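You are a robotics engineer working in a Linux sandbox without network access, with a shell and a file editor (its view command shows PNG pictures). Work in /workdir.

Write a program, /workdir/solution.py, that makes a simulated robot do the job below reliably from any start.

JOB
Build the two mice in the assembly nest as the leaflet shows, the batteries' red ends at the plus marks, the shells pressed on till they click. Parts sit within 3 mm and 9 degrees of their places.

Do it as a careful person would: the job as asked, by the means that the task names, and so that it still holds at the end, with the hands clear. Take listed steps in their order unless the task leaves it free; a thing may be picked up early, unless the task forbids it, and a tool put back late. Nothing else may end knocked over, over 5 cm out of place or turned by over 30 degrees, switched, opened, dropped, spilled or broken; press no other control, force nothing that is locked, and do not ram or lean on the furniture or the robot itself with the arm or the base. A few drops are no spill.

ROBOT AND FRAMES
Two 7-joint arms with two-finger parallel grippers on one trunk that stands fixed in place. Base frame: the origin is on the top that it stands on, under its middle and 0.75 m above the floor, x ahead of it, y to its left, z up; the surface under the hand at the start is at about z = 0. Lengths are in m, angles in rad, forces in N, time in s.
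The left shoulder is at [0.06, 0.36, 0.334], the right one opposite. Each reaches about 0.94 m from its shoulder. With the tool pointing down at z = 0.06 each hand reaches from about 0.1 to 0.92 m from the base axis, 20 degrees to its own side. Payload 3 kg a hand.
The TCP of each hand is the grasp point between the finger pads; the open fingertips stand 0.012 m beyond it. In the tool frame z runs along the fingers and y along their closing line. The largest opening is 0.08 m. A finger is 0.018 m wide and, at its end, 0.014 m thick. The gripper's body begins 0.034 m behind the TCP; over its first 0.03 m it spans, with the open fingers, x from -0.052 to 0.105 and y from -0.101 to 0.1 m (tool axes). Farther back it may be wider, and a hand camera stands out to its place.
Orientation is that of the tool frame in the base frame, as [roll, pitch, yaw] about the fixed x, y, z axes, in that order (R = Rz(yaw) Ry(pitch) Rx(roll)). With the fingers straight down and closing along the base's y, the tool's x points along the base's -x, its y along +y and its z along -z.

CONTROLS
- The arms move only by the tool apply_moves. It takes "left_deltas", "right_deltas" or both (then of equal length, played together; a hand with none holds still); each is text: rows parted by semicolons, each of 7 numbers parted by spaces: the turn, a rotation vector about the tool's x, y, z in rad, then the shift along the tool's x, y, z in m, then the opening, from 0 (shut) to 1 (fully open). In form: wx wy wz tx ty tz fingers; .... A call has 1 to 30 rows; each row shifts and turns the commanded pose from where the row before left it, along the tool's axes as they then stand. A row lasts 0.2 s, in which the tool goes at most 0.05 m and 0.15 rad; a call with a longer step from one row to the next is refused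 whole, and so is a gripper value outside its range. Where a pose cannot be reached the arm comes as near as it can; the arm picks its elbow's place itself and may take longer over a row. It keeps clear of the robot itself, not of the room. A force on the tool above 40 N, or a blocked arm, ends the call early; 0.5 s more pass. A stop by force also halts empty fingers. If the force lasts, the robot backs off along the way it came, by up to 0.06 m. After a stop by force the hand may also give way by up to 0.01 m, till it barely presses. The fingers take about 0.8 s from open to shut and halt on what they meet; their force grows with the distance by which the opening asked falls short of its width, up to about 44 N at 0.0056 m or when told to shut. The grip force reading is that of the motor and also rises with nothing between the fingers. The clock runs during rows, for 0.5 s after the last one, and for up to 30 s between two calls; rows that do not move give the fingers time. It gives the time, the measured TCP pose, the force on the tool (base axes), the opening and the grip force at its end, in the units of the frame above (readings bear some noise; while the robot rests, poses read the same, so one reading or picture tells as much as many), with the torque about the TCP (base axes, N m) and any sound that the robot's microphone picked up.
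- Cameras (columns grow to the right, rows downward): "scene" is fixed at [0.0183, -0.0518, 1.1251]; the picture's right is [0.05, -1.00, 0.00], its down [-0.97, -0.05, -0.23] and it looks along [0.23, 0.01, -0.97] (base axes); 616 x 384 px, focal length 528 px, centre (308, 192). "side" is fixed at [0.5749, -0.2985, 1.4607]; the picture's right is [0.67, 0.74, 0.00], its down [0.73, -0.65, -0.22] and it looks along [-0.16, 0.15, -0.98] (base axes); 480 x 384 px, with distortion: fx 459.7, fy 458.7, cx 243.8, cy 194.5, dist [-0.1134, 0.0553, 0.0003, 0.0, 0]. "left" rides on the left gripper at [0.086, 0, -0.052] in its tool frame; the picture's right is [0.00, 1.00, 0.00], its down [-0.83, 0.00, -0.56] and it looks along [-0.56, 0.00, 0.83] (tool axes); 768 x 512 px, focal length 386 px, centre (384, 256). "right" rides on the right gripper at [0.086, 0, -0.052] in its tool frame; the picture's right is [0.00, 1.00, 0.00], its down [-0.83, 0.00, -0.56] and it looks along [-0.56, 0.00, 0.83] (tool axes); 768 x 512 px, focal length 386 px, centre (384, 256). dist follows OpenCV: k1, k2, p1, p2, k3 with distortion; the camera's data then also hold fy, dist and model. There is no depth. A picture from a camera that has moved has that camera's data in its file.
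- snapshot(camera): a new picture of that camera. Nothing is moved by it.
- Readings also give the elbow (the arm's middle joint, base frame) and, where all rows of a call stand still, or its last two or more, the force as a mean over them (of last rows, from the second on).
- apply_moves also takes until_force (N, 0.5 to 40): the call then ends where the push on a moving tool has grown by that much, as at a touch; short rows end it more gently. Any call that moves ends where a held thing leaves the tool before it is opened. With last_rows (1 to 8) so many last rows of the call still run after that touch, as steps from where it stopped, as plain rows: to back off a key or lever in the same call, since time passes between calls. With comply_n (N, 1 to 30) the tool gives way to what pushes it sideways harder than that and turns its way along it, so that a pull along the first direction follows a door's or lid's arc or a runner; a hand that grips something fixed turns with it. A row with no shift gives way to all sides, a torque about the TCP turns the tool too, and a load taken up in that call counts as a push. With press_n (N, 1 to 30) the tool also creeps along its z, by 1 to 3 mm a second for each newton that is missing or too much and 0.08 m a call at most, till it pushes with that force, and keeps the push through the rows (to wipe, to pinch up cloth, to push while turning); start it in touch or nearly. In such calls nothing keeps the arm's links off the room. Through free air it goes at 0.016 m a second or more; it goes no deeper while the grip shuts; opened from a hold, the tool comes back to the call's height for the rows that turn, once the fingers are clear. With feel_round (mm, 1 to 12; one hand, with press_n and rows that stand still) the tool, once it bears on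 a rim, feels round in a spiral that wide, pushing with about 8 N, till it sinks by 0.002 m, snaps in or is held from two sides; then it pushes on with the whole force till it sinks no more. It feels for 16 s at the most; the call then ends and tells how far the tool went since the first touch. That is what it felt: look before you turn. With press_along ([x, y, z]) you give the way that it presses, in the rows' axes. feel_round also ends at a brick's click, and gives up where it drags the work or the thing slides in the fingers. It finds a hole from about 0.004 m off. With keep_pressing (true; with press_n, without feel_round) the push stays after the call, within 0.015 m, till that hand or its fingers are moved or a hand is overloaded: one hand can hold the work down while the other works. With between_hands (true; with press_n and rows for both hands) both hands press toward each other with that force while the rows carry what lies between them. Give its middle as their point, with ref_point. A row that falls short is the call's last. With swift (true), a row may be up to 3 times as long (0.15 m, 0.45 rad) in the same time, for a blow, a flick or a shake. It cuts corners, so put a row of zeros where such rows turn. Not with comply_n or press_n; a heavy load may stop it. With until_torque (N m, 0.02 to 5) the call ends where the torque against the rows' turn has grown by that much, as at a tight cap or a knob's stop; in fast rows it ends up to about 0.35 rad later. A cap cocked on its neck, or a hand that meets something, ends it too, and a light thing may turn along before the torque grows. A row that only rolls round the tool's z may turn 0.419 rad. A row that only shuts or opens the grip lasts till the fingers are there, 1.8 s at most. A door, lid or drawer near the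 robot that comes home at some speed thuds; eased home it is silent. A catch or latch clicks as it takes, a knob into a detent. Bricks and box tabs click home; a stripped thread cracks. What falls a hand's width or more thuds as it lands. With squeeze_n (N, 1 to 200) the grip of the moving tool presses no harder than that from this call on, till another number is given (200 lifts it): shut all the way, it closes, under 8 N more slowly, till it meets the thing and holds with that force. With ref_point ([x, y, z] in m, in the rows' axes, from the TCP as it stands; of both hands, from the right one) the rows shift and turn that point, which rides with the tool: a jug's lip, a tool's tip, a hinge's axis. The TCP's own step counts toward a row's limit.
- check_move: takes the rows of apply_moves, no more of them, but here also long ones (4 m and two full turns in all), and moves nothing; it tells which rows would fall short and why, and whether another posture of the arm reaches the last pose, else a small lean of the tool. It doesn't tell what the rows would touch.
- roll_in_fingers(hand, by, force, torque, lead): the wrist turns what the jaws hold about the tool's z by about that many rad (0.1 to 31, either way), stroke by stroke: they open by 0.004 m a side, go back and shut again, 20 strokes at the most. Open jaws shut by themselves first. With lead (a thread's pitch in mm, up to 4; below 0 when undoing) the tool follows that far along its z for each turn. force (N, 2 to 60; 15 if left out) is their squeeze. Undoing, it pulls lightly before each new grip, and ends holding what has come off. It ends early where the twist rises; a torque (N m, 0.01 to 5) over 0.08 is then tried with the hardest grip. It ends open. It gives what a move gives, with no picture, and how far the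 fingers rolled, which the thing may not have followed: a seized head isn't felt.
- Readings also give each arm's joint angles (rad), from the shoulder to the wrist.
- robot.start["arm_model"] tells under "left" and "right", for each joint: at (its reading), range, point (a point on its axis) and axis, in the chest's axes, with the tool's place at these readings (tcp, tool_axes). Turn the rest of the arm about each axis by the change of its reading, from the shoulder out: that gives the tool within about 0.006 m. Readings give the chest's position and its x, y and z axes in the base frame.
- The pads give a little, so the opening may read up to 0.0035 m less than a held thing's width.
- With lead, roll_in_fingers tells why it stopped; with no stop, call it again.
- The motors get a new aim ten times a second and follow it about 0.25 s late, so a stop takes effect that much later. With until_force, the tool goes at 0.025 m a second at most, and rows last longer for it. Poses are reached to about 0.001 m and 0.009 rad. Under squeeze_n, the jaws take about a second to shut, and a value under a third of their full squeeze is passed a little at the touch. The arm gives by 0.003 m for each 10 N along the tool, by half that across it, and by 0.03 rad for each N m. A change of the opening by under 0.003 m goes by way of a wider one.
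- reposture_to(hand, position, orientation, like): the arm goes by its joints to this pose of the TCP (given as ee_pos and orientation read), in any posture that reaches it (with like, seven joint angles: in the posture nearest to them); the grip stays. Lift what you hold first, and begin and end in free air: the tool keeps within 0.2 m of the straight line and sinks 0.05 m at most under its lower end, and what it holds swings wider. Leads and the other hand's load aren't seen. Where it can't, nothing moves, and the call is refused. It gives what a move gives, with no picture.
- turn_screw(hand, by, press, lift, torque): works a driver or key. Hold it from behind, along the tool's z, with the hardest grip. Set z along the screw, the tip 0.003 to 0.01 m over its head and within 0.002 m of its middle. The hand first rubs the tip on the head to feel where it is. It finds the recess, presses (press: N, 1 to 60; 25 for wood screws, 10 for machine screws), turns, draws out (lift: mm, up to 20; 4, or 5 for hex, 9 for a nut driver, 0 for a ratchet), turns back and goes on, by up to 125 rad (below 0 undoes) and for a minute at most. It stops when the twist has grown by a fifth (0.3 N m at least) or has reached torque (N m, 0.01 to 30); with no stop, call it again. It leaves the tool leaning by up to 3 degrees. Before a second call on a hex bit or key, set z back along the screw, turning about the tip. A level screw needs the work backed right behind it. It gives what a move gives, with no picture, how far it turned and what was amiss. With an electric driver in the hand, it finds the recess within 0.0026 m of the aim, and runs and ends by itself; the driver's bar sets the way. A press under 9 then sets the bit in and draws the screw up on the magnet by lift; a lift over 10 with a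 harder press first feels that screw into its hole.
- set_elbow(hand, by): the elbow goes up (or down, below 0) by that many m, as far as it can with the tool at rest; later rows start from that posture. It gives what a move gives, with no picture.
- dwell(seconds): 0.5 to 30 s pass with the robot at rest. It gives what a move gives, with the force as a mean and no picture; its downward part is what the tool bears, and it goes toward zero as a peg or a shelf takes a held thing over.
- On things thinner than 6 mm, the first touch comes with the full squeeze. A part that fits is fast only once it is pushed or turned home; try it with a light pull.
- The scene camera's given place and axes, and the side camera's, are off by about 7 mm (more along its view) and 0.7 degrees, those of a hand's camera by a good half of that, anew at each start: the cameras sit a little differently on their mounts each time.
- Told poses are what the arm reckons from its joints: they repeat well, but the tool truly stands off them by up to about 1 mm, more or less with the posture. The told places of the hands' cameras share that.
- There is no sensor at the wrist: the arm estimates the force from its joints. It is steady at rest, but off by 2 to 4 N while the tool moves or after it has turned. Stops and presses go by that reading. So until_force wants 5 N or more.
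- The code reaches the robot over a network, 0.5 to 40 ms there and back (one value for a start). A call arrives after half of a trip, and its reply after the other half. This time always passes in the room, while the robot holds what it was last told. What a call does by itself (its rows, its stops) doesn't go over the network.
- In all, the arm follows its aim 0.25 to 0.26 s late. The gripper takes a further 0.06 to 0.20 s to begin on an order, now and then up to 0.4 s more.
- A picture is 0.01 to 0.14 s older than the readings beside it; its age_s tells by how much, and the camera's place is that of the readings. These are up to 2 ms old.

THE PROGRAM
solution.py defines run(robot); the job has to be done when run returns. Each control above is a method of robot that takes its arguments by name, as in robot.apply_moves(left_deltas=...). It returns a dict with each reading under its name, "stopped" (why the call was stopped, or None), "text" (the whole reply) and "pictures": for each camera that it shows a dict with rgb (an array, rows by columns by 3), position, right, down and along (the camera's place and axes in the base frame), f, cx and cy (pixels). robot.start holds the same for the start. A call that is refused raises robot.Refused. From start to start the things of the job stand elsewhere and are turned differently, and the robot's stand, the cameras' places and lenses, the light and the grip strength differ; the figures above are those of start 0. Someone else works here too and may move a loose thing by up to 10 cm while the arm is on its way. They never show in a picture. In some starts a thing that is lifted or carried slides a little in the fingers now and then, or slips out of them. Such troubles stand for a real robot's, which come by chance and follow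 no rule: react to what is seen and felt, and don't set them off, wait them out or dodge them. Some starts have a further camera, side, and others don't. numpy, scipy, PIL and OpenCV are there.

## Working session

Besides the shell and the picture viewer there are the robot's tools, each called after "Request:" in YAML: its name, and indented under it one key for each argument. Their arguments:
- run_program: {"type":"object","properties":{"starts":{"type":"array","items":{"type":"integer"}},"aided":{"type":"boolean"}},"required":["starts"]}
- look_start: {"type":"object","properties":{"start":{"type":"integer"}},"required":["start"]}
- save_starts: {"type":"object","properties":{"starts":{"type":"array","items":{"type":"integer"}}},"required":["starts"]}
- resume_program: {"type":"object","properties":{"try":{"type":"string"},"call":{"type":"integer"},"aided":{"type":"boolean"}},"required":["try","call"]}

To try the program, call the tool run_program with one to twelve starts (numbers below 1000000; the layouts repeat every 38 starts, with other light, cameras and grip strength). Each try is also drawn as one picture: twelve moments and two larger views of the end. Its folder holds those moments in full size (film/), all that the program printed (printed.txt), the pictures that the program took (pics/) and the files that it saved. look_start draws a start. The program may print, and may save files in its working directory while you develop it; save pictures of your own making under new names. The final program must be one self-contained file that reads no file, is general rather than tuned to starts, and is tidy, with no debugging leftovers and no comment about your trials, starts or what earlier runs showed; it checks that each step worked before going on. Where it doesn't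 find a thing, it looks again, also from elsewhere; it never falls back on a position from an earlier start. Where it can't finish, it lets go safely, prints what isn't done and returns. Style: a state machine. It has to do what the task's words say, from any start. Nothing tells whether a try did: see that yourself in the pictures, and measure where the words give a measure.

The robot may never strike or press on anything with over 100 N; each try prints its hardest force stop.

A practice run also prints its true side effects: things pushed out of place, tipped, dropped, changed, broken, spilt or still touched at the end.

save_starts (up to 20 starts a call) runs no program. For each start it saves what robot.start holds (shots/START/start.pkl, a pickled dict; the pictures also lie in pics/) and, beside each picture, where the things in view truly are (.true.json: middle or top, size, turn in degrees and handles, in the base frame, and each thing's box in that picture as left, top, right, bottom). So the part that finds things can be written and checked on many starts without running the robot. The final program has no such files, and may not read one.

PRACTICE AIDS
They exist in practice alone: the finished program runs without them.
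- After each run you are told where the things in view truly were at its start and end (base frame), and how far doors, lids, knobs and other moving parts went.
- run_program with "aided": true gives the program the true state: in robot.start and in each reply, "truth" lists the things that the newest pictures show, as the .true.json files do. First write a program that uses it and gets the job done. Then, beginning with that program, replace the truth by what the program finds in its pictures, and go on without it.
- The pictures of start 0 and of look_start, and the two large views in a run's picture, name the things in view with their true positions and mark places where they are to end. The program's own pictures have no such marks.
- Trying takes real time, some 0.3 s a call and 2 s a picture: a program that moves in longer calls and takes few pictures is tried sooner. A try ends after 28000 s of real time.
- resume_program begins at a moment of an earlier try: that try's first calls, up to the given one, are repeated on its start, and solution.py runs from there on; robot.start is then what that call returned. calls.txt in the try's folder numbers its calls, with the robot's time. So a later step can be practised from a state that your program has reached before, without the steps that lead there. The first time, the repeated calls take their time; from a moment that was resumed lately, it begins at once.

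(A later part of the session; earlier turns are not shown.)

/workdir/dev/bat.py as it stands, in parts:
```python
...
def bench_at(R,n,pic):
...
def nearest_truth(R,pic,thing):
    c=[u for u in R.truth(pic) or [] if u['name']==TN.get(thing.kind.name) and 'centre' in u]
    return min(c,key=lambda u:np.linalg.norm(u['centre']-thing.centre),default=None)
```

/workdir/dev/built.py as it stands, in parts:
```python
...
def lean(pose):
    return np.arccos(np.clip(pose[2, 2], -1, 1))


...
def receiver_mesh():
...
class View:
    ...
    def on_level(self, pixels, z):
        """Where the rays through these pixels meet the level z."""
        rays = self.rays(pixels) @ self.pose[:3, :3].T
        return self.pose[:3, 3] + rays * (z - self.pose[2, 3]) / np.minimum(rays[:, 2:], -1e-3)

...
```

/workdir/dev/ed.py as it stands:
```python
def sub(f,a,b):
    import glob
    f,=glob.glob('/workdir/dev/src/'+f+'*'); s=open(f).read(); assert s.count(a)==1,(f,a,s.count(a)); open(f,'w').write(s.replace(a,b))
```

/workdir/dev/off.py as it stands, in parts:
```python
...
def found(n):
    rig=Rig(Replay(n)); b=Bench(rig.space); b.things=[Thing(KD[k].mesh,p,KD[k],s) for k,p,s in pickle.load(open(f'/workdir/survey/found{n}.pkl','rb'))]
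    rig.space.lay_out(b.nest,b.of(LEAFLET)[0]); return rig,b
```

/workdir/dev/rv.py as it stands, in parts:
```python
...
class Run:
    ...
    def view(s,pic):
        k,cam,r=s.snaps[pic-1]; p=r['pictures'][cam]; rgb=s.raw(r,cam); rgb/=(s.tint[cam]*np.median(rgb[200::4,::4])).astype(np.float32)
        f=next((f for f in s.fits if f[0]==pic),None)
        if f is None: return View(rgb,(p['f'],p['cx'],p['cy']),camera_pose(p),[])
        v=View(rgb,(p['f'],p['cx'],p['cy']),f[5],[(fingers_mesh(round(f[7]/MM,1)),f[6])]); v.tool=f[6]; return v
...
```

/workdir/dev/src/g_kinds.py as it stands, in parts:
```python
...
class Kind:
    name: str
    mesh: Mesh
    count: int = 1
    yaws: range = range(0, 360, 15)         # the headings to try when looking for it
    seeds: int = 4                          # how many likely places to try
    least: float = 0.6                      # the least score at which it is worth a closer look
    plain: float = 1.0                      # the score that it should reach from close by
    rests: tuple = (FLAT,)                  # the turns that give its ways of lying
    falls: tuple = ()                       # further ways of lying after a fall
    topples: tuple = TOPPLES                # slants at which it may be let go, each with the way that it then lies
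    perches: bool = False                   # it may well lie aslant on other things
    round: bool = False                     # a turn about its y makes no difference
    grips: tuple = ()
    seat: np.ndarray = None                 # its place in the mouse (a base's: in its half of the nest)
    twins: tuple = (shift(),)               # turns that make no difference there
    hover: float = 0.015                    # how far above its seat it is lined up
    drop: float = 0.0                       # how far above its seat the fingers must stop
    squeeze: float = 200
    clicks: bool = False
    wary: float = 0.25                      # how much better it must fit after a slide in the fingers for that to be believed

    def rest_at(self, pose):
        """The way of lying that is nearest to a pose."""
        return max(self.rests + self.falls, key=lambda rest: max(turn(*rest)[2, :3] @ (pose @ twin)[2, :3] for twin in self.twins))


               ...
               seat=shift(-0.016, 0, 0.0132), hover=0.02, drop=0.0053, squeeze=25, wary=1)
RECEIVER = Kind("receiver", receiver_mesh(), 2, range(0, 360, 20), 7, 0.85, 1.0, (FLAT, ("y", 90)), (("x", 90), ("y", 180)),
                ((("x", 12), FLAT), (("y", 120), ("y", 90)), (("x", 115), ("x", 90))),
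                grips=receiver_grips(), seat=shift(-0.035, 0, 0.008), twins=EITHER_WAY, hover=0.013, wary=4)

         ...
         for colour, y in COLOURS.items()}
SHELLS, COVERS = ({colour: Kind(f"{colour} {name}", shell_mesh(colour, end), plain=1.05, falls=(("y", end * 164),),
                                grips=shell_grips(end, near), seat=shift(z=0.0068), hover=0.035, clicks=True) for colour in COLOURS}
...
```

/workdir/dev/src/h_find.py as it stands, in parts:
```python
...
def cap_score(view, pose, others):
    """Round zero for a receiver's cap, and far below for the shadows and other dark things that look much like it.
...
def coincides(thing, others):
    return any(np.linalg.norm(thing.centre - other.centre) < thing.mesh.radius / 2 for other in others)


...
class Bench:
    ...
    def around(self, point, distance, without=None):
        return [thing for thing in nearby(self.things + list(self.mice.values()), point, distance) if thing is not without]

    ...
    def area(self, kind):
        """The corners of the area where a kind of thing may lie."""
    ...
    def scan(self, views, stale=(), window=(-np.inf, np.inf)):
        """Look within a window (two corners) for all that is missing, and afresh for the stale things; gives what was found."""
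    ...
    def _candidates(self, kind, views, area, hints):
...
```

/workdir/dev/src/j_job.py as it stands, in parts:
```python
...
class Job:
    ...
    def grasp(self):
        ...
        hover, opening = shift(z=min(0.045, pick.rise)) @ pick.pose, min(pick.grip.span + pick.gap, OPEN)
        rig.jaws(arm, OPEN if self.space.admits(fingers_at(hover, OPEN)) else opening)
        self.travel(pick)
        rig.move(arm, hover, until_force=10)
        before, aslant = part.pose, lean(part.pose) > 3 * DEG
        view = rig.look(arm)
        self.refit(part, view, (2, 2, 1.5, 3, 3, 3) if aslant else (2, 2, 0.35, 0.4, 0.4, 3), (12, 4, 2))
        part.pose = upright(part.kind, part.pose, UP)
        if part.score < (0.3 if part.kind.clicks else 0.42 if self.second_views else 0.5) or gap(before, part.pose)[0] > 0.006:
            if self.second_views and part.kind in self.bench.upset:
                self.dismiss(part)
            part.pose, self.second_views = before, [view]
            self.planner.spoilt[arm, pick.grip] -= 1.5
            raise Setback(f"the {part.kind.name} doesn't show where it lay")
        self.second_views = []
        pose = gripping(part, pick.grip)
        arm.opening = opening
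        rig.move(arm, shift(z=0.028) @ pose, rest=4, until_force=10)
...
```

```bash
cd /workdir/dev; cat > e2.py <<'E'
from ed import sub
sub('j_','''        if part.score < (0.3 if part.kind.clicks else 0.42 if self.second_views else 0.5) or gap(before, part.pose)[0] > 0.006:
''','''        score = part.score + (part.kind is RECEIVER and cap_score(view, part.pose, self.bench.around(part.centre, 0.02, part)))
        if score < part.kind.shows - 0.08 * len(self.second_views) or gap(before, part.pose)[0] > 0.006:
''')
sub('g_','''    rests: tuple = (FLAT,) ''','''    shows: float = 0.5                      # the share of its edges that should show under the hand
    rests: tuple = (FLAT,) ''')
sub('g_','''RECEIVER = Kind("receiver", receiver_mesh(), 2, range(0, 360, 20), 7, 0.85, 1.0, (FLAT, ("y", 90)), (("x", 90), ("y", 180)),
                ((("x", 12), FLAT), (("y", 120), ("y", 90)), (("x", 115), ("x", 90))),
''','''RECEIVER = Kind("receiver", receiver_mesh(), 2, range(0, 360, 20), seeds=8, least=0.85, shows=0.1,
                rests=(FLAT, ("y", 90)), falls=(("x", 90), ("y", 180)),
                topples=((("x", 12), FLAT), (("y", 120), ("y", 90)), (("x", 115), ("x", 90))),
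''')
sub('g_','''plain=1.05, falls=(("y", end * 164),),''','''plain=1.05, shows=0.3, falls=(("y", end * 164),),''')
E
python e2.py; cat t_find.py | head -40; cat t_up.py
```

```text
from off import *
def report(n,known,t):
    TR=truths(n); out=[]
    for th in known:
        c=th.centre; cand=[u for u in TR if u['name']==TN.get(th.kind.name)]; e=''
        if cand:
            u=min(cand,key=lambda u:np.hypot(*(c[:2]-u['centre'][:2]))); d=np.hypot(*(c[:2]-u['centre'][:2]))/MM; dy=(np.degrees(np.arctan2(-th.pose[0,1],th.pose[1,1]))-90-u['yaw']+180)%360-180
            if th.kind in(HOLDER,RECEIVER,WHEEL): dy=(dy+90)%180-90
            if d>7 or abs(dy)>15: e=' !%.0fmm %.0fdeg(%.2f,%.2f)t%d'%(d,dy,c[0],c[1],u['tilt'])
        if e or th.score<th.kind.least+.25: out.append('%s %.2f%s'%(''.join(w[:3] for w in th.kind.name.split()),th.score,e))
    for u in TR:
        if u['name'] in TN.values() and u['centre'][1]<.61 and not any(TN.get(t.kind.name)==u['name'] and np.hypot(*(t.centre[:2]-u['centre'][:2]))<.03 for t in known): out.append('MISS %s %s'%(u['name'],u['centre']))
    if out or len(known)!=18: print(n,len(known),'%.0fs'%t,'; '.join(out),flush=True)
if __name__=='__main__':
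  for n in map(int,sys.argv[1:]):
    t0=time.time(); rig,views=prep(n); b=Bench(rig.space); known=b.scan(views); report(n,known,time.time()-t0)
    pickle.dump([(t.kind.name,t.pose,t.score) for t in known],open(f'/workdir/survey/found{n}.pkl','wb'))
"""candidates for an upset kind in recorded pictures: RUN,START:pic:kindword"""
from bat import *
ims=[]
for a in sys.argv[1:]:
    r,pic,word=a.split(':'); R=Run(r); pic=int(pic); v=R.view(pic); rig,b=bench_at(R,int(r.split(',')[1]),pic); k=next(k for n,k in KD.items() if word.replace('_',' ') in n)
    mid=v.on_level(v.middle[None],0)[0]; u=min((u for u in R.truth(pic) if u['name']==TN[k.name]),key=lambda u:np.linalg.norm(u['centre']-mid))
    H=[Thing(k.mesh,f[4],k) for f in R.fits if f[0]==pic and f[2]==k.name and f[3] is None and np.linalg.norm(apply(f[4],k.mesh.centre)[:2]-u['centre'][:2])<.04][:1]
    b.things=[t for t in b.things if t.kind is not k]; b.upset.add(k); t0=time.time(); keep=S.favour; S.favour=lambda t,l,m:t
    F=b._candidates(k,[v],np.clip(b.area(k),mid[:2]-.14,mid[:2]+.14),H); S.favour=keep
    F=sorted((t for t in F if np.linalg.norm(t.centre[:2]-u['centre'][:2])<.025),key=lambda t:-t.score); by={}
    for t in F: by.setdefault(k.rest_at(t.pose),t)
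    print(a,'%.0fs tilt'%(time.time()-t0),u['tilt'],'|',' '.join('%s%d: %.2f err%.0f lean%.0f;'%(*q,t.score,np.linalg.norm(t.centre-u['centre'])*1e3,lean(t.pose)/DEG) for q,t in by.items()),flush=True)
    if F: ims.append(label(draw(v,[(k.mesh,F[0].pose,[])],300),a))
pickle.dump(ims,open('/tmp/tum_%s.pkl'%sys.argv[1],'wb'))
```

```bash
cd /workdir/dev; cat > e1.py <<'E'
from bat import *
def show(R,pic,F):
    out=[]
    for t in F:
        if t.kind is RECEIVER:
            u=nearest_truth(R,pic,t); out.append('%.2f %s lean %.0f err %s'%(t.score,(t.centre*1e3).round(),lean(t.pose)/DEG,'%.0f'%(np.linalg.norm(u['centre']-t.centre)*1e3) if u else '-'))
    return '; '.join(out)
R=Run('30,67'); rig,b=found(29); b.things=[]; F=b.scan([R.view(p) for p in range(1,7)]); print('survey 67',show(R,3,F))
for r,pics in (('30,61',(58,63,64,66,67,69,73,82,85)),('30,67',(69,72,74,84,88,93,95)),('28,381',(105,108,116))):
    R=Run(r)
    for pic in pics:
        rig,b=bench_at(R,int(r.split(',')[1]),pic); v=R.view(pic); mid=v.on_level(v.middle[None],0)[0][:2]
        b.things=[t for t in b.things if t.kind is not RECEIVER]; b.upset.add(RECEIVER)
        taken=[t for t in b.built if t.kind is RECEIVER]
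        F=[t for t in b._candidates(RECEIVER,[v],np.clip(b.area(RECEIVER),mid-.17,mid+.17),[]) if not coincides(t,taken)]
        print(r,pic,show(R,pic,sorted(F,key=lambda t:-t.score)[:3]),flush=True)
E
python e1.py > /tmp/e1.txt 2>&1 & (OMP_NUM_THREADS=1 timeout 560 python t_find.py $(seq 0 18) 2>&1 | cut -c1-200); wait; cat /tmp/e1.txt
```

```text
1 18 23s blubas 1.04 !3mm 179deg(0.22,-0.01)t0
7 18 19s cirboa 0.78
10 18 21s whe 0.87
11 18 27s blubatcov 1.23 !7mm -94deg(0.54,-0.53)t0; whibatcov 0.92 !2mm 29deg(0.61,0.30)t0
12 18 27s cirboa 0.74 !7mm 21deg(0.15,0.21)t24; whe 0.86
15 18 21s whe 0.90
survey 67 1.89 [325. 304.   9.] lean 0 err 9
30,61 58 1.46 [484. -35.   9.] lean 0 err 0; 1.42 [484. -35.   9.] lean 0 err 0; 1.17 [453. -62.   9.] lean 0 err 1
30,61 63 1.10 [453. -63.   9.] lean 0 err 0; 0.64 [455. -65.   9.] lean 0 err 3; 0.55 [449. -63.   9.] lean 0 err 4
30,61 64 1.19 [453. -62.   9.] lean 0 err 1; 0.67 [454. -66.   9.] lean 0 err 3; 0.57 [452. -59.  12.] lean 74 err 6
30,61 66 1.21 [453. -63.   9.] lean 0 err 0; 0.71 [449. -62.   9.] lean 0 err 4; 0.63 [450. -64.   9.] lean 0 err 3
30,61 67 1.22 [450. -64.   9.] lean 0 err 3; 0.54 [444. -63.   9.] lean 0 err 9; 0.54 [433. -66.  17.] lean 72 err 21
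30,61 69 1.44 [453. -63.   9.] lean 0 err 0; 1.36 [453. -63.   9.] lean 0 err 0; 1.19 [449. -63.   9.] lean 0 err 4
30,61 73 1.39 [454. -63.   9.] lean 0 err 1; 1.14 [450. -64.   9.] lean 0 err 3; 0.85 [444. -63.  16.] lean 0 err 12
30,61 82 0.90 [452. -64.   9.] lean 0 err 2; 0.71 [453. -65.   9.] lean 0 err 3; 0.63 [452. -59.   8.] lean 72 err 4
30,61 85 1.25 [453. -62.   9.] lean 0 err 1; 0.82 [454. -65.   9.] lean 0 err 2; 0.78 [453. -58.   9.] lean 0 err 5
30,67 69 0.78 [ 324. -179.    9.] lean 0 err 178; 0.74 [ 325. -179.    9.] lean 0 err 178; 0.66 [ 329. -173.   13.] lean 93 err 171
30,67 72 0.94 [ 325. -179.    9.] lean 0 err 177; 0.81 [ 324. -179.    9.] lean 0 err 177; 0.74 [ 325. -173.   15.] lean 90 err 170
30,67 74 0.94 [ 325. -179.    9.] lean 0 err 177; 0.84 [ 323. -179.    9.] lean 0 err 177; 0.75 [ 326. -173.   10.] lean 90 err 171
30,67 84 0.53 [325.  -0.  40.] lean 90 err 8; 0.46 [335.  -5.  44.] lean 0 err 8; 0.38 [332.  -3.  55.] lean 0 err 18
30,67 88 0.50 [330. -82.  17.] lean 0 err 80; 0.30 [330. -83.  17.] lean 0 err 82; 0.20 [330. -83.  17.] lean 0 err 81
30,67 93 0.33 [264. 229.  21.] lean 0 err 243; 0.33 [260. 230.  21.] lean 0 err 245; 0.32 [255. 237.   9.] lean 0 err 254
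30,67 95 0.50 [201. 240.   9.] lean 0 err 278; 0.36 [201. 240.   9.] lean 0 err 278; 0.29 [253. 239.   9.] lean 0 err 257
28,381 105 0.96 [282.  81.   8.] lean 112 err 12; 0.47 [274. 100.   9.] lean 0 err 16; 0.43 [276.  95.   9.] lean 0 err 12
28,381 108 1.13 [271.  85.   4.] lean 89 err 0; 0.81 [287.  86.  14.] lean 73 err 19; 0.80 [285.  82.  10.] lean 91 err 15
28,381 116 1.01 [272.  86.   6.] lean 98 err 2; 0.85 [282.  82.  10.] lean 90 err 13; 0.71 [273.  86.   9.] lean 84 err 6
```

```bash
cd /workdir; ls dev/src; wc -l dev/src/*; cat solution.py | head -5
```

```text
a_geometry.py
b_models.py
c_vision.py
d_arm.py
e_space.py
f_rig.py
g_kinds.py
h_find.py
i_plan.py
j_job.py
   193 dev/src/a_geometry.py
   145 dev/src/b_models.py
   244 dev/src/c_vision.py
   139 dev/src/d_arm.py
   121 dev/src/e_space.py
   148 dev/src/f_rig.py
   194 dev/src/g_kinds.py
   307 dev/src/h_find.py
   285 dev/src/i_plan.py
   487 dev/src/j_job.py
  2263 total
import sys; sys.path.insert(0,'/workdir/dev')
from trace_run import run
```

```bash
cd /workdir/dev; cat src/h_find.py
```

```text
# ---------------------------------------------------------------- finding things

@functools.cache
def pattern(mesh, rest):
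    """Spots that a mesh shows from above, as (paint, weight, spots): the most telling paint first, a ring round it last."""
    lying = resting(mesh, rest)
    points = apply(lying, mesh.points)
    low, high = points.min(0), points.max(0)
    step = np.sqrt(np.prod((high - low)[:2])) / 30
    rim = min(2 * MM + 0.25 * high[2], 0.015)
    grid = np.stack(np.meshgrid(*(np.arange(a - rim - 3 * step, b + rim + 3 * step, step) for a, b in zip(low, high[:2]))), -1)
    above = View(None, (1e4, 0.5, 0.5), shift(z=10) @ turn("x", 180), [])
    pixels = above.project(level(grid.reshape(-1, 2), 0))
    depth, _, paint, owner = above.cast(pixels, [(mesh, lying)])
    inside = (owner == 0) & (paint > 0)
    away = ndimage.distance_transform_edt(~inside.reshape(grid.shape[:2])).ravel() * step
    spots = apply(above.pose, above.rays(pixels) * np.where(inside, depth, 10 - min(high[2] / 2, 0.01))[:, None])
    paints, counts = np.unique(paint[inside], return_counts=True)
    shares = np.sqrt(counts) / np.sqrt(counts).sum()
    telling = counts * np.linalg.norm(tone(PAINT_COLOURS[paints]) - tone(PAINT_COLOURS[0]), axis=1) ** 2
    groups = [(paints[k], shares[k], inside & (paint == paints[k])) for k in np.argsort(-telling)]
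    groups.append((groups[0][0], -0.6, (away > rim) & (away < rim + 2 * step)))
    random = np.random.default_rng(0)
    return [(paint, weight, apply(inverse(lying), random.permutation(spots[chosen])[:int(50 * abs(weight)) + 2]))
            for paint, weight, chosen in groups]


def resting(mesh, rest):
    """The pose of a mesh that is turned over by rest and lies on the level z = 0, its middle over the origin."""
    turned = turn(*rest) @ shift(*-mesh.centre)
    return shift(z=-apply(turned, mesh.points)[:, 2].min()) @ turned


def likeness(view, mesh, pose, rest=FLAT):
    """How well the colours in a view fit a mesh at a pose."""
    means = [sample(view.evidence(paint), view.project(apply(pose, spots))).mean() for paint, _, spots in pattern(mesh, rest)]
    return weigh(means, mesh, rest)


def weigh(means, mesh, rest):
    """One score from the evidence for each part of a pattern; without its most telling paint it is nothing."""
    return np.minimum(2 * means[0], 1) * sum(mean * np.float32(weight) for mean, (_, weight, _) in zip(means, pattern(mesh, rest)))


def cap_score(view, pose, others):
    """Round zero for a receiver's cap, and far below for the shadows and other dark things that look much like it.

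    The cap is of one even colour, which is bluer than a shadow and ends at its outline.
    """
    outline = view.project(apply(pose, RECEIVER.mesh.points))
    grid = np.stack(np.meshgrid(*map(np.arange, outline.min(0).round() - 5, outline.max(0).round() + 6)), -1)
    depth, _, paint, _ = view.cast(grid.reshape(-1, 2), [(RECEIVER.mesh, pose)])
    nearest, colour, _, _ = view.cast(grid.reshape(-1, 2), scene_of(others) + view.fingers)
    cap = (paint == PAINT_NAMES.index("black")).reshape(grid.shape[:2])
    inward, outward = ndimage.distance_transform_edt(cap), ndimage.distance_transform_edt(~cap)
    core, ring = inward >= min(2, 0.55 * inward.max()), (outward > 1.5) & (outward < 3.7)
    logs = np.log(cv2.GaussianBlur(sample(view.rgb, grid), (0, 0), 0.7) + 0.03)
    light, blue = (values - np.median(values[core]) for values in (logs.mean(-1), logs[..., 2] - logs[..., 0]))
    alike = 1 / (1 + np.hypot(light / 0.15, blue / 0.08) ** 4)
    explained = ((nearest < depth) | (colour @ TONES[0] < 0.5))[core.ravel()]
    return (alike[core].mean() - alike[ring].mean() - explained.mean()) / 2 + np.clip(-2 * np.median(blue[ring]), 0, 0.2) - 0.55


class Search:
    """A search for things in a few views, in which some known things are blanked out."""

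    def __init__(self, views, blanked, supports):
        self.views = [(view, view.covered(view.fingers + scene_of(blanked))) for view in views]
        self.others, self.supports = blanked + supports, supports

    def _plan(self, paint, origin, cell, shape):
        """The evidence for a paint on a level grid; near views count most."""
        total, weight = np.full(shape, 1e-7, np.float32), np.full(shape, 1e-6, np.float32)
        x, y = (origin[k] + cell * np.arange(shape[k], dtype=np.float32) for k in (0, 1))
        for view, covered in self.views:
            local = inverse(view.pose)[:3] @ np.array([(0, cell, 0, 0), (cell, 0, 0, 0), (*origin, 1)]).T
            lens = np.array([(view.focal, 0, view.middle[0]), (0, view.focal, view.middle[1]), (0, 0, 1)])
            free, evidence = (cv2.warpPerspective(image, lens @ local, shape[::-1], flags=cv2.INTER_LINEAR | cv2.WARP_INVERSE_MAP)
                              for image in ((~covered).astype(np.float32), view.evidence(paint)))
            ahead = local[2, 0] * np.arange(shape[1]) + local[2, 1] * np.arange(shape[0])[:, None] + local[2, 2] > 0
            place = view.pose[:3, 3].tolist()
            worth = (free > 0.99) * ahead * (0.1 / ((x[:, None] - place[0]) ** 2 + (y - place[1]) ** 2 + place[2] ** 2)) ** 5
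            total, weight = total + worth * evidence, weight + worth
        return (total / weight).astype(np.float32)

    def _seeds(self, kind, rest, area, count):
        """Poses within an area (two corners) at which the colours suggest a kind of thing, best first."""
        mesh, lying = kind.mesh, resting(kind.mesh, rest)
        size = np.ptp(apply(lying, mesh.points), axis=0)[:2].min()
        cell = np.clip(size / 14, 2 * MM, 6 * MM)
        low, border = np.array(area[0]), int((mesh.radius + 0.03) / cell)
        rows, columns = ((area[1] - low) / cell).astype(int) + 1
        shape = rows + 2 * border, columns + 2 * border
        plan = functools.cache(lambda paint, z: self._plan(paint, (*(low - border * cell), z * 2 * cell), cell, shape))

        def mean(paint, spots):
            cells = (spots / (cell, cell, 2 * cell)).round().astype(int) + (border, border, 0)
            return sum(plan(paint, z)[i:i + rows, j:j + columns] for i, j, z in cells) / len(cells)

        turned = [turn("z", yaw) @ lying for yaw in kind.yaws]
        scores = np.array([weigh([mean(paint, apply(pose, spots)) for paint, _, spots in pattern(mesh, rest)], mesh, rest)
                           for pose in turned])
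        seeds, reach, least = [], int(0.7 * size / cell) + 1, max(0.12, 0.45 * scores.max())
        for _ in range(count):
            _, i, j = np.unravel_index(scores.argmax(), scores.shape)
            if scores[:, i, j].max() < least:
                break
            window = scores[:, max(i - reach, 0):i + reach + 1, max(j - reach, 0):j + reach + 1]
            enough = 0.75 * window.max()
            while window.max() > enough:
                which, k, m = np.unravel_index(window.argmax(), window.shape)
                seeds.append(shift(*(low + cell * np.array([max(i - reach, 0) + k, max(j - reach, 0) + m]))) @ turned[which])
                window[np.cos((np.array(kind.yaws) - kind.yaws[which]) * DEG) > 0.6] = 0
            window[:] = 0
        return seeds

    def _traces(self, kind, rest, area, count, tile=48, border=96):
        """Poses within an area at which the edges in the first view suggest a kind of thing, best first."""
        (view, covered), mesh, lying = self.views[0], kind.mesh, resting(kind.mesh, rest)
        grain = np.pad(view.grain * ~covered, ((0, 0), (border, border), (border, border)))
        height, peaks = apply(lying, mesh.centre)[2], []
        for middle in np.mgrid[tile:covered.shape[1]:2 * tile, tile:covered.shape[0]:2 * tile].reshape(2, -1).T:
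            spot = view.on_level(middle[None], height)[0]
            if np.abs(np.clip(spot[:2], *area) - spot[:2]).max() > 0.04 or np.linalg.norm(spot - view.pose[:3, 3]) > 0.4:
                continue
            for turned in (turn("z", yaw) @ lying for yaw in range(0, 180 if rest is FLAT else 360, 20)):
                edges = Edges(view, mesh, shift(*spot[:2]) @ turned, [], 1)
                marks = np.c_[np.abs(edges.across @ BEARINGS.T).argmax(1), edges.pixels.round() + border - tile].astype(int)[::2]
                if len(marks) > 10:
                    match = np.average([grain[k, j:j + 2 * tile:2, i:i + 2 * tile:2] for k, i, j in marks], 0, edges.worth[::2])
                    peaks.append((match.max(), middle - tile + 2 * np.array(np.unravel_index(match.argmax(), match.shape))[::-1], turned))
        seeds = []
        for _, pixel, turned in sorted(peaks, key=lambda peak: -peak[0])[:20 * count]:
            ground = height_of(self.supports, view.on_level(pixel[None], height + 0.005)[0])
            spot = view.on_level(pixel[None], height + ground)[0, :2]
            if (np.clip(spot, *area) == spot).all() and sum(np.linalg.norm(spot - seed[:2, 3]) < mesh.radius for seed in seeds) < 2:
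                seeds.append(shift(*spot) @ turned)
        return seeds[:count]

    def _clearest(self, mesh, rest, pose):
        """The close views that show all of a thing, or else the nearest that does, or else those that show most of it."""
        spots = apply(pose, np.vstack([spots for _, weight, spots in pattern(mesh, rest) if weight > 0]))
        shares, distances = {}, {view: np.linalg.norm(view.pose[:3, 3] - spots.mean(0)) for view, _ in self.views}
        for view, covered in self.views:
            pixels = view.project(spots)
            column, row = pixels[view.inside(pixels)].astype(int).T
            shares[view] = (~covered[row, column]).sum() / len(spots)
        whole = sorted((view for view in shares if shares[view] > 0.9), key=distances.get)
        most = [view for view in sorted(shares, key=shares.get, reverse=True)[:2] if shares[view] > 0.15]
        return [view for view in whole if distances[view] < 0.25] or whole[:1] or most

    def settle(self, kind, pose):
        """The thing that the views show at about this pose."""
        mesh, centre = kind.mesh, apply(pose, kind.mesh.centre)
        rest = kind.rest_at(pose)
        others, views = nearby(self.others, centre, mesh.radius), self._clearest(mesh, rest, pose)
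        if not views:
            return Thing(mesh, pose, kind)
        toward = views[0].pose[:3, 3] - centre
        reach = int(np.clip((0.003 + mesh.radius / 8) * views[0].focal / np.linalg.norm(toward), 5, 18))

        def attempt(seed, rise, tilt):
            found, score = fit(mesh, seed, views, scene_of(others), (8, 8, rise, tilt, tilt, 10), (reach, 4, 2))
            score += max(likeness(view, mesh, found, rest) + (kind is RECEIVER and cap_score(view, found, others)) for view in views)
            return Thing(mesh, upright(kind, found, UP), kind, score)

        best = attempt(pose, 0.35, 0.4) if rest is FLAT else attempt(pose, 1, 5)
        if self.supports and not (kind in (WHEEL, RECEIVER) and rest is FLAT) and clearance(centre[None], mesh.radius, others) < 0:
            ways = range(0, 360, 60) if 0.3 < best.score < 1.25 else ()
            for seed in [best.pose] + [about(centre, turn("z", way) @ turn("y", 18) @ turn("z", -way)) @ pose for way in ways]:
                leaning = attempt(shift(*toward * 0.005 / toward[2]) @ seed, 6, 8)
                best = leaning if leaning.score > best.score + 0.03 else best
            if all(other.kind in (NEST, HOLDER) for other in others if lies_over(best, other)):
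                best.pose = grounding(best, toward, others) @ best.pose
        return best

    def candidates(self, kind, rests, area):
        """Things of a kind that may lie in an area, each with its score."""
        for rest in rests:
            for pose in (self._traces if kind is WHEEL else self._seeds)(kind, rest, area, kind.seeds):
                yield self.settle(kind, shift(z=height_of(self.supports, apply(pose, kind.mesh.centre))) @ pose)


def grounding(thing, sight, others):
    """The shift along the line of sight, which one picture hardly tells, that makes a thing rest on what is under it."""
    rises = np.arange(-3.5, 6.1, 0.5) * MM
    shifts = rises[:, None] * sight / sight[2]
    room = clearance(thing.points + shifts[:, None], 0, others + [TABLE], 3.5 * MM)
    return shift(*shifts[np.argmin(np.abs(room) + np.abs(rises) / 4)])


def overlap(a, b):
    """Whether the middle of either thing lies over the other."""
    def over(one, other):
        spot = apply(inverse(other.pose), np.r_[one.centre[:2], other.centre[2]])
        return (np.abs(spot - other.mesh.centre) < (other.mesh.high - other.mesh.low) / 2 + 2 * MM).all()
    return over(a, b) or over(b, a)


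def coincides(thing, others):
    return any(np.linalg.norm(thing.centre - other.centre) < thing.mesh.radius / 2 for other in others)


def favour(things, likelier, margin):
    """The things, without those that don't score better by a margin than a likelier one in the same place."""
    return [thing for thing in things if thing in likelier or not any(
        overlap(thing, other) and other.score > max(other.kind.least, thing.score - margin) for other in likelier)]


def lies_over(upper, lower):
    outlines = [cv2.convexHull((thing.points[:, :2] / MM).astype(np.float32)) for thing in (upper, lower)]
    return cv2.intersectConvexConvex(*outlines)[0] > 3


def scene_of(things):
    return [(thing.mesh, thing.pose) for thing in things]


def nearby(things, point, distance):
    return [thing for thing in things if np.linalg.norm(thing.centre - point) < thing.mesh.radius + distance + 0.03]


def height_of(things, point):
    """How high the things reach at a point."""
    above = View(None, (1e4, 0.5, 0.5), shift(*point[:2], 1) @ turn("x", 180), [])
    depth = above.cast(np.array([(0.0, 0.0), (40, 40), (-40, -40)]), scene_of(things))[0]
    return max(1 - np.median(depth), 0)


class Bench:
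    """What is known to lie on the bench."""

    def __init__(self, space):
        self.space = space
        self.things = []
        self.mice = {}              # by colour: the base in the nest, with all that is built on it
        self.built = []             # the parts that are in the mice
        self.ghosts = []            # things that a closer look didn't bear out
        self.upset = set()          # kinds that have fallen or been moved, and may lie anyhow

    def of(self, *kinds):
        return [thing for thing in self.things if thing.kind in kinds]

    @property
    def nest(self):
        return self.of(NEST)[0]

    @property
    def parts(self):
        return [thing for thing in self.things if thing.kind.grips]

    def around(self, point, distance, without=None):
        return [thing for thing in nearby(self.things + list(self.mice.values()), point, distance) if thing is not without]

    def missing(self):
        wanted = Counter({kind: kind.count for tier in SEARCH_ORDER for kind in tier})
        return wanted - Counter(thing.kind for thing in self.things + self.built)

    def area(self, kind):
        """The corners of the area where a kind of thing may lie."""
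        if kind is NEST:
            return np.array([(0.05, -0.6), (0.5, 0.5)])
        x, y = self.nest.pose[:2, 3]
        if kind is LEAFLET:
            return np.array([(x + 0.19, y - 0.1), (x + 0.3, y + 0.11)])
        return np.array([(-0.06, y - 0.62), (0.71, y + 0.6)] if kind in self.upset else [(-0.02, y - 0.54), (0.68, y + 0.495)])

    def scan(self, views, stale=(), window=(-np.inf, np.inf)):
        """Look within a window (two corners) for all that is missing, and afresh for the stale things; gives what was found."""
        self.things = [thing for thing in self.things if thing not in stale]
        known = len(self.things)
        for tier in SEARCH_ORDER:
            wanted, found = self.missing(), []
            for kind in tier:
                if wanted[kind] and (kind is NEST or self.of(NEST)):
                    hints = [thing for thing in stale if thing.kind is kind]
                    found += self._candidates(kind, views, np.clip(self.area(kind), *window), hints)
            taken = [thing for thing in self.built if thing.kind in tier]
            for thing in sorted((thing for thing in found if not coincides(thing, taken)), key=lambda thing: -thing.score):
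                if thing.score > thing.kind.least and wanted[thing.kind] > 0 and not any(overlap(thing, other) for other in self.of(*tier)):
                    self.things.append(thing)
                    wanted[thing.kind] -= 1
        return self.things[known:]

    def _candidates(self, kind, views, area, hints):
        mice = list(self.mice.values())
        supports = self.of(NEST, HOLDER) + mice if kind.perches or kind is WHEEL or kind in self.upset else []
        if kind not in self.upset:
            supports = [thing for thing in supports if thing not in mice]
        search = Search(views, [thing for thing in self.space.stands + self.things + mice if thing not in supports], supports)
        guesses = [holder.pose @ CRADLE for holder in self.of(HOLDER)] if kind is WHEEL else []
        rests = () if kind in (WHEEL, LEAFLET) else kind.rests
        if kind is LEAFLET:     # its print hides its colour, so its whole area is tried
            guesses = [shift(*spot) for spot in itertools.product(*map(np.arange, *area, (0.025, 0.025)))]
        if kind in self.upset:
            guesses += [mouse.pose @ kind.seat for mouse in mice if kind not in BASES.values()]
            rests = kind.rests + kind.falls
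        guessed = [search.settle(kind, pose) for pose in guesses]
        areas = [area] + [hint.centre[:2] + [(-0.025,), (0.025,)] for hint in hints if kind in self.upset]
        found = guessed + [thing for area in areas for thing in search.candidates(kind, rests, area)]
        ghosts = [ghost for ghost in self.ghosts if ghost.kind is kind]
        found = [search.settle(kind, hint.pose) for hint in hints] + [thing for thing in found if not coincides(thing, ghosts)]
        if kind is RECEIVER:    # the cap of a lying one looks like a standing one, and its plug much like the table
            return favour(found, [thing for thing in found if abs(thing.pose[2, 2]) < 0.5], 0.38)
        if kind is BOARD:       # its underside has few edges, which are easily matched
            return favour(found, [thing for thing in found if thing.pose[2, 2] > 0], 0.2)
        return favour(found, guessed, 0.15) if kind is WHEEL else found
```

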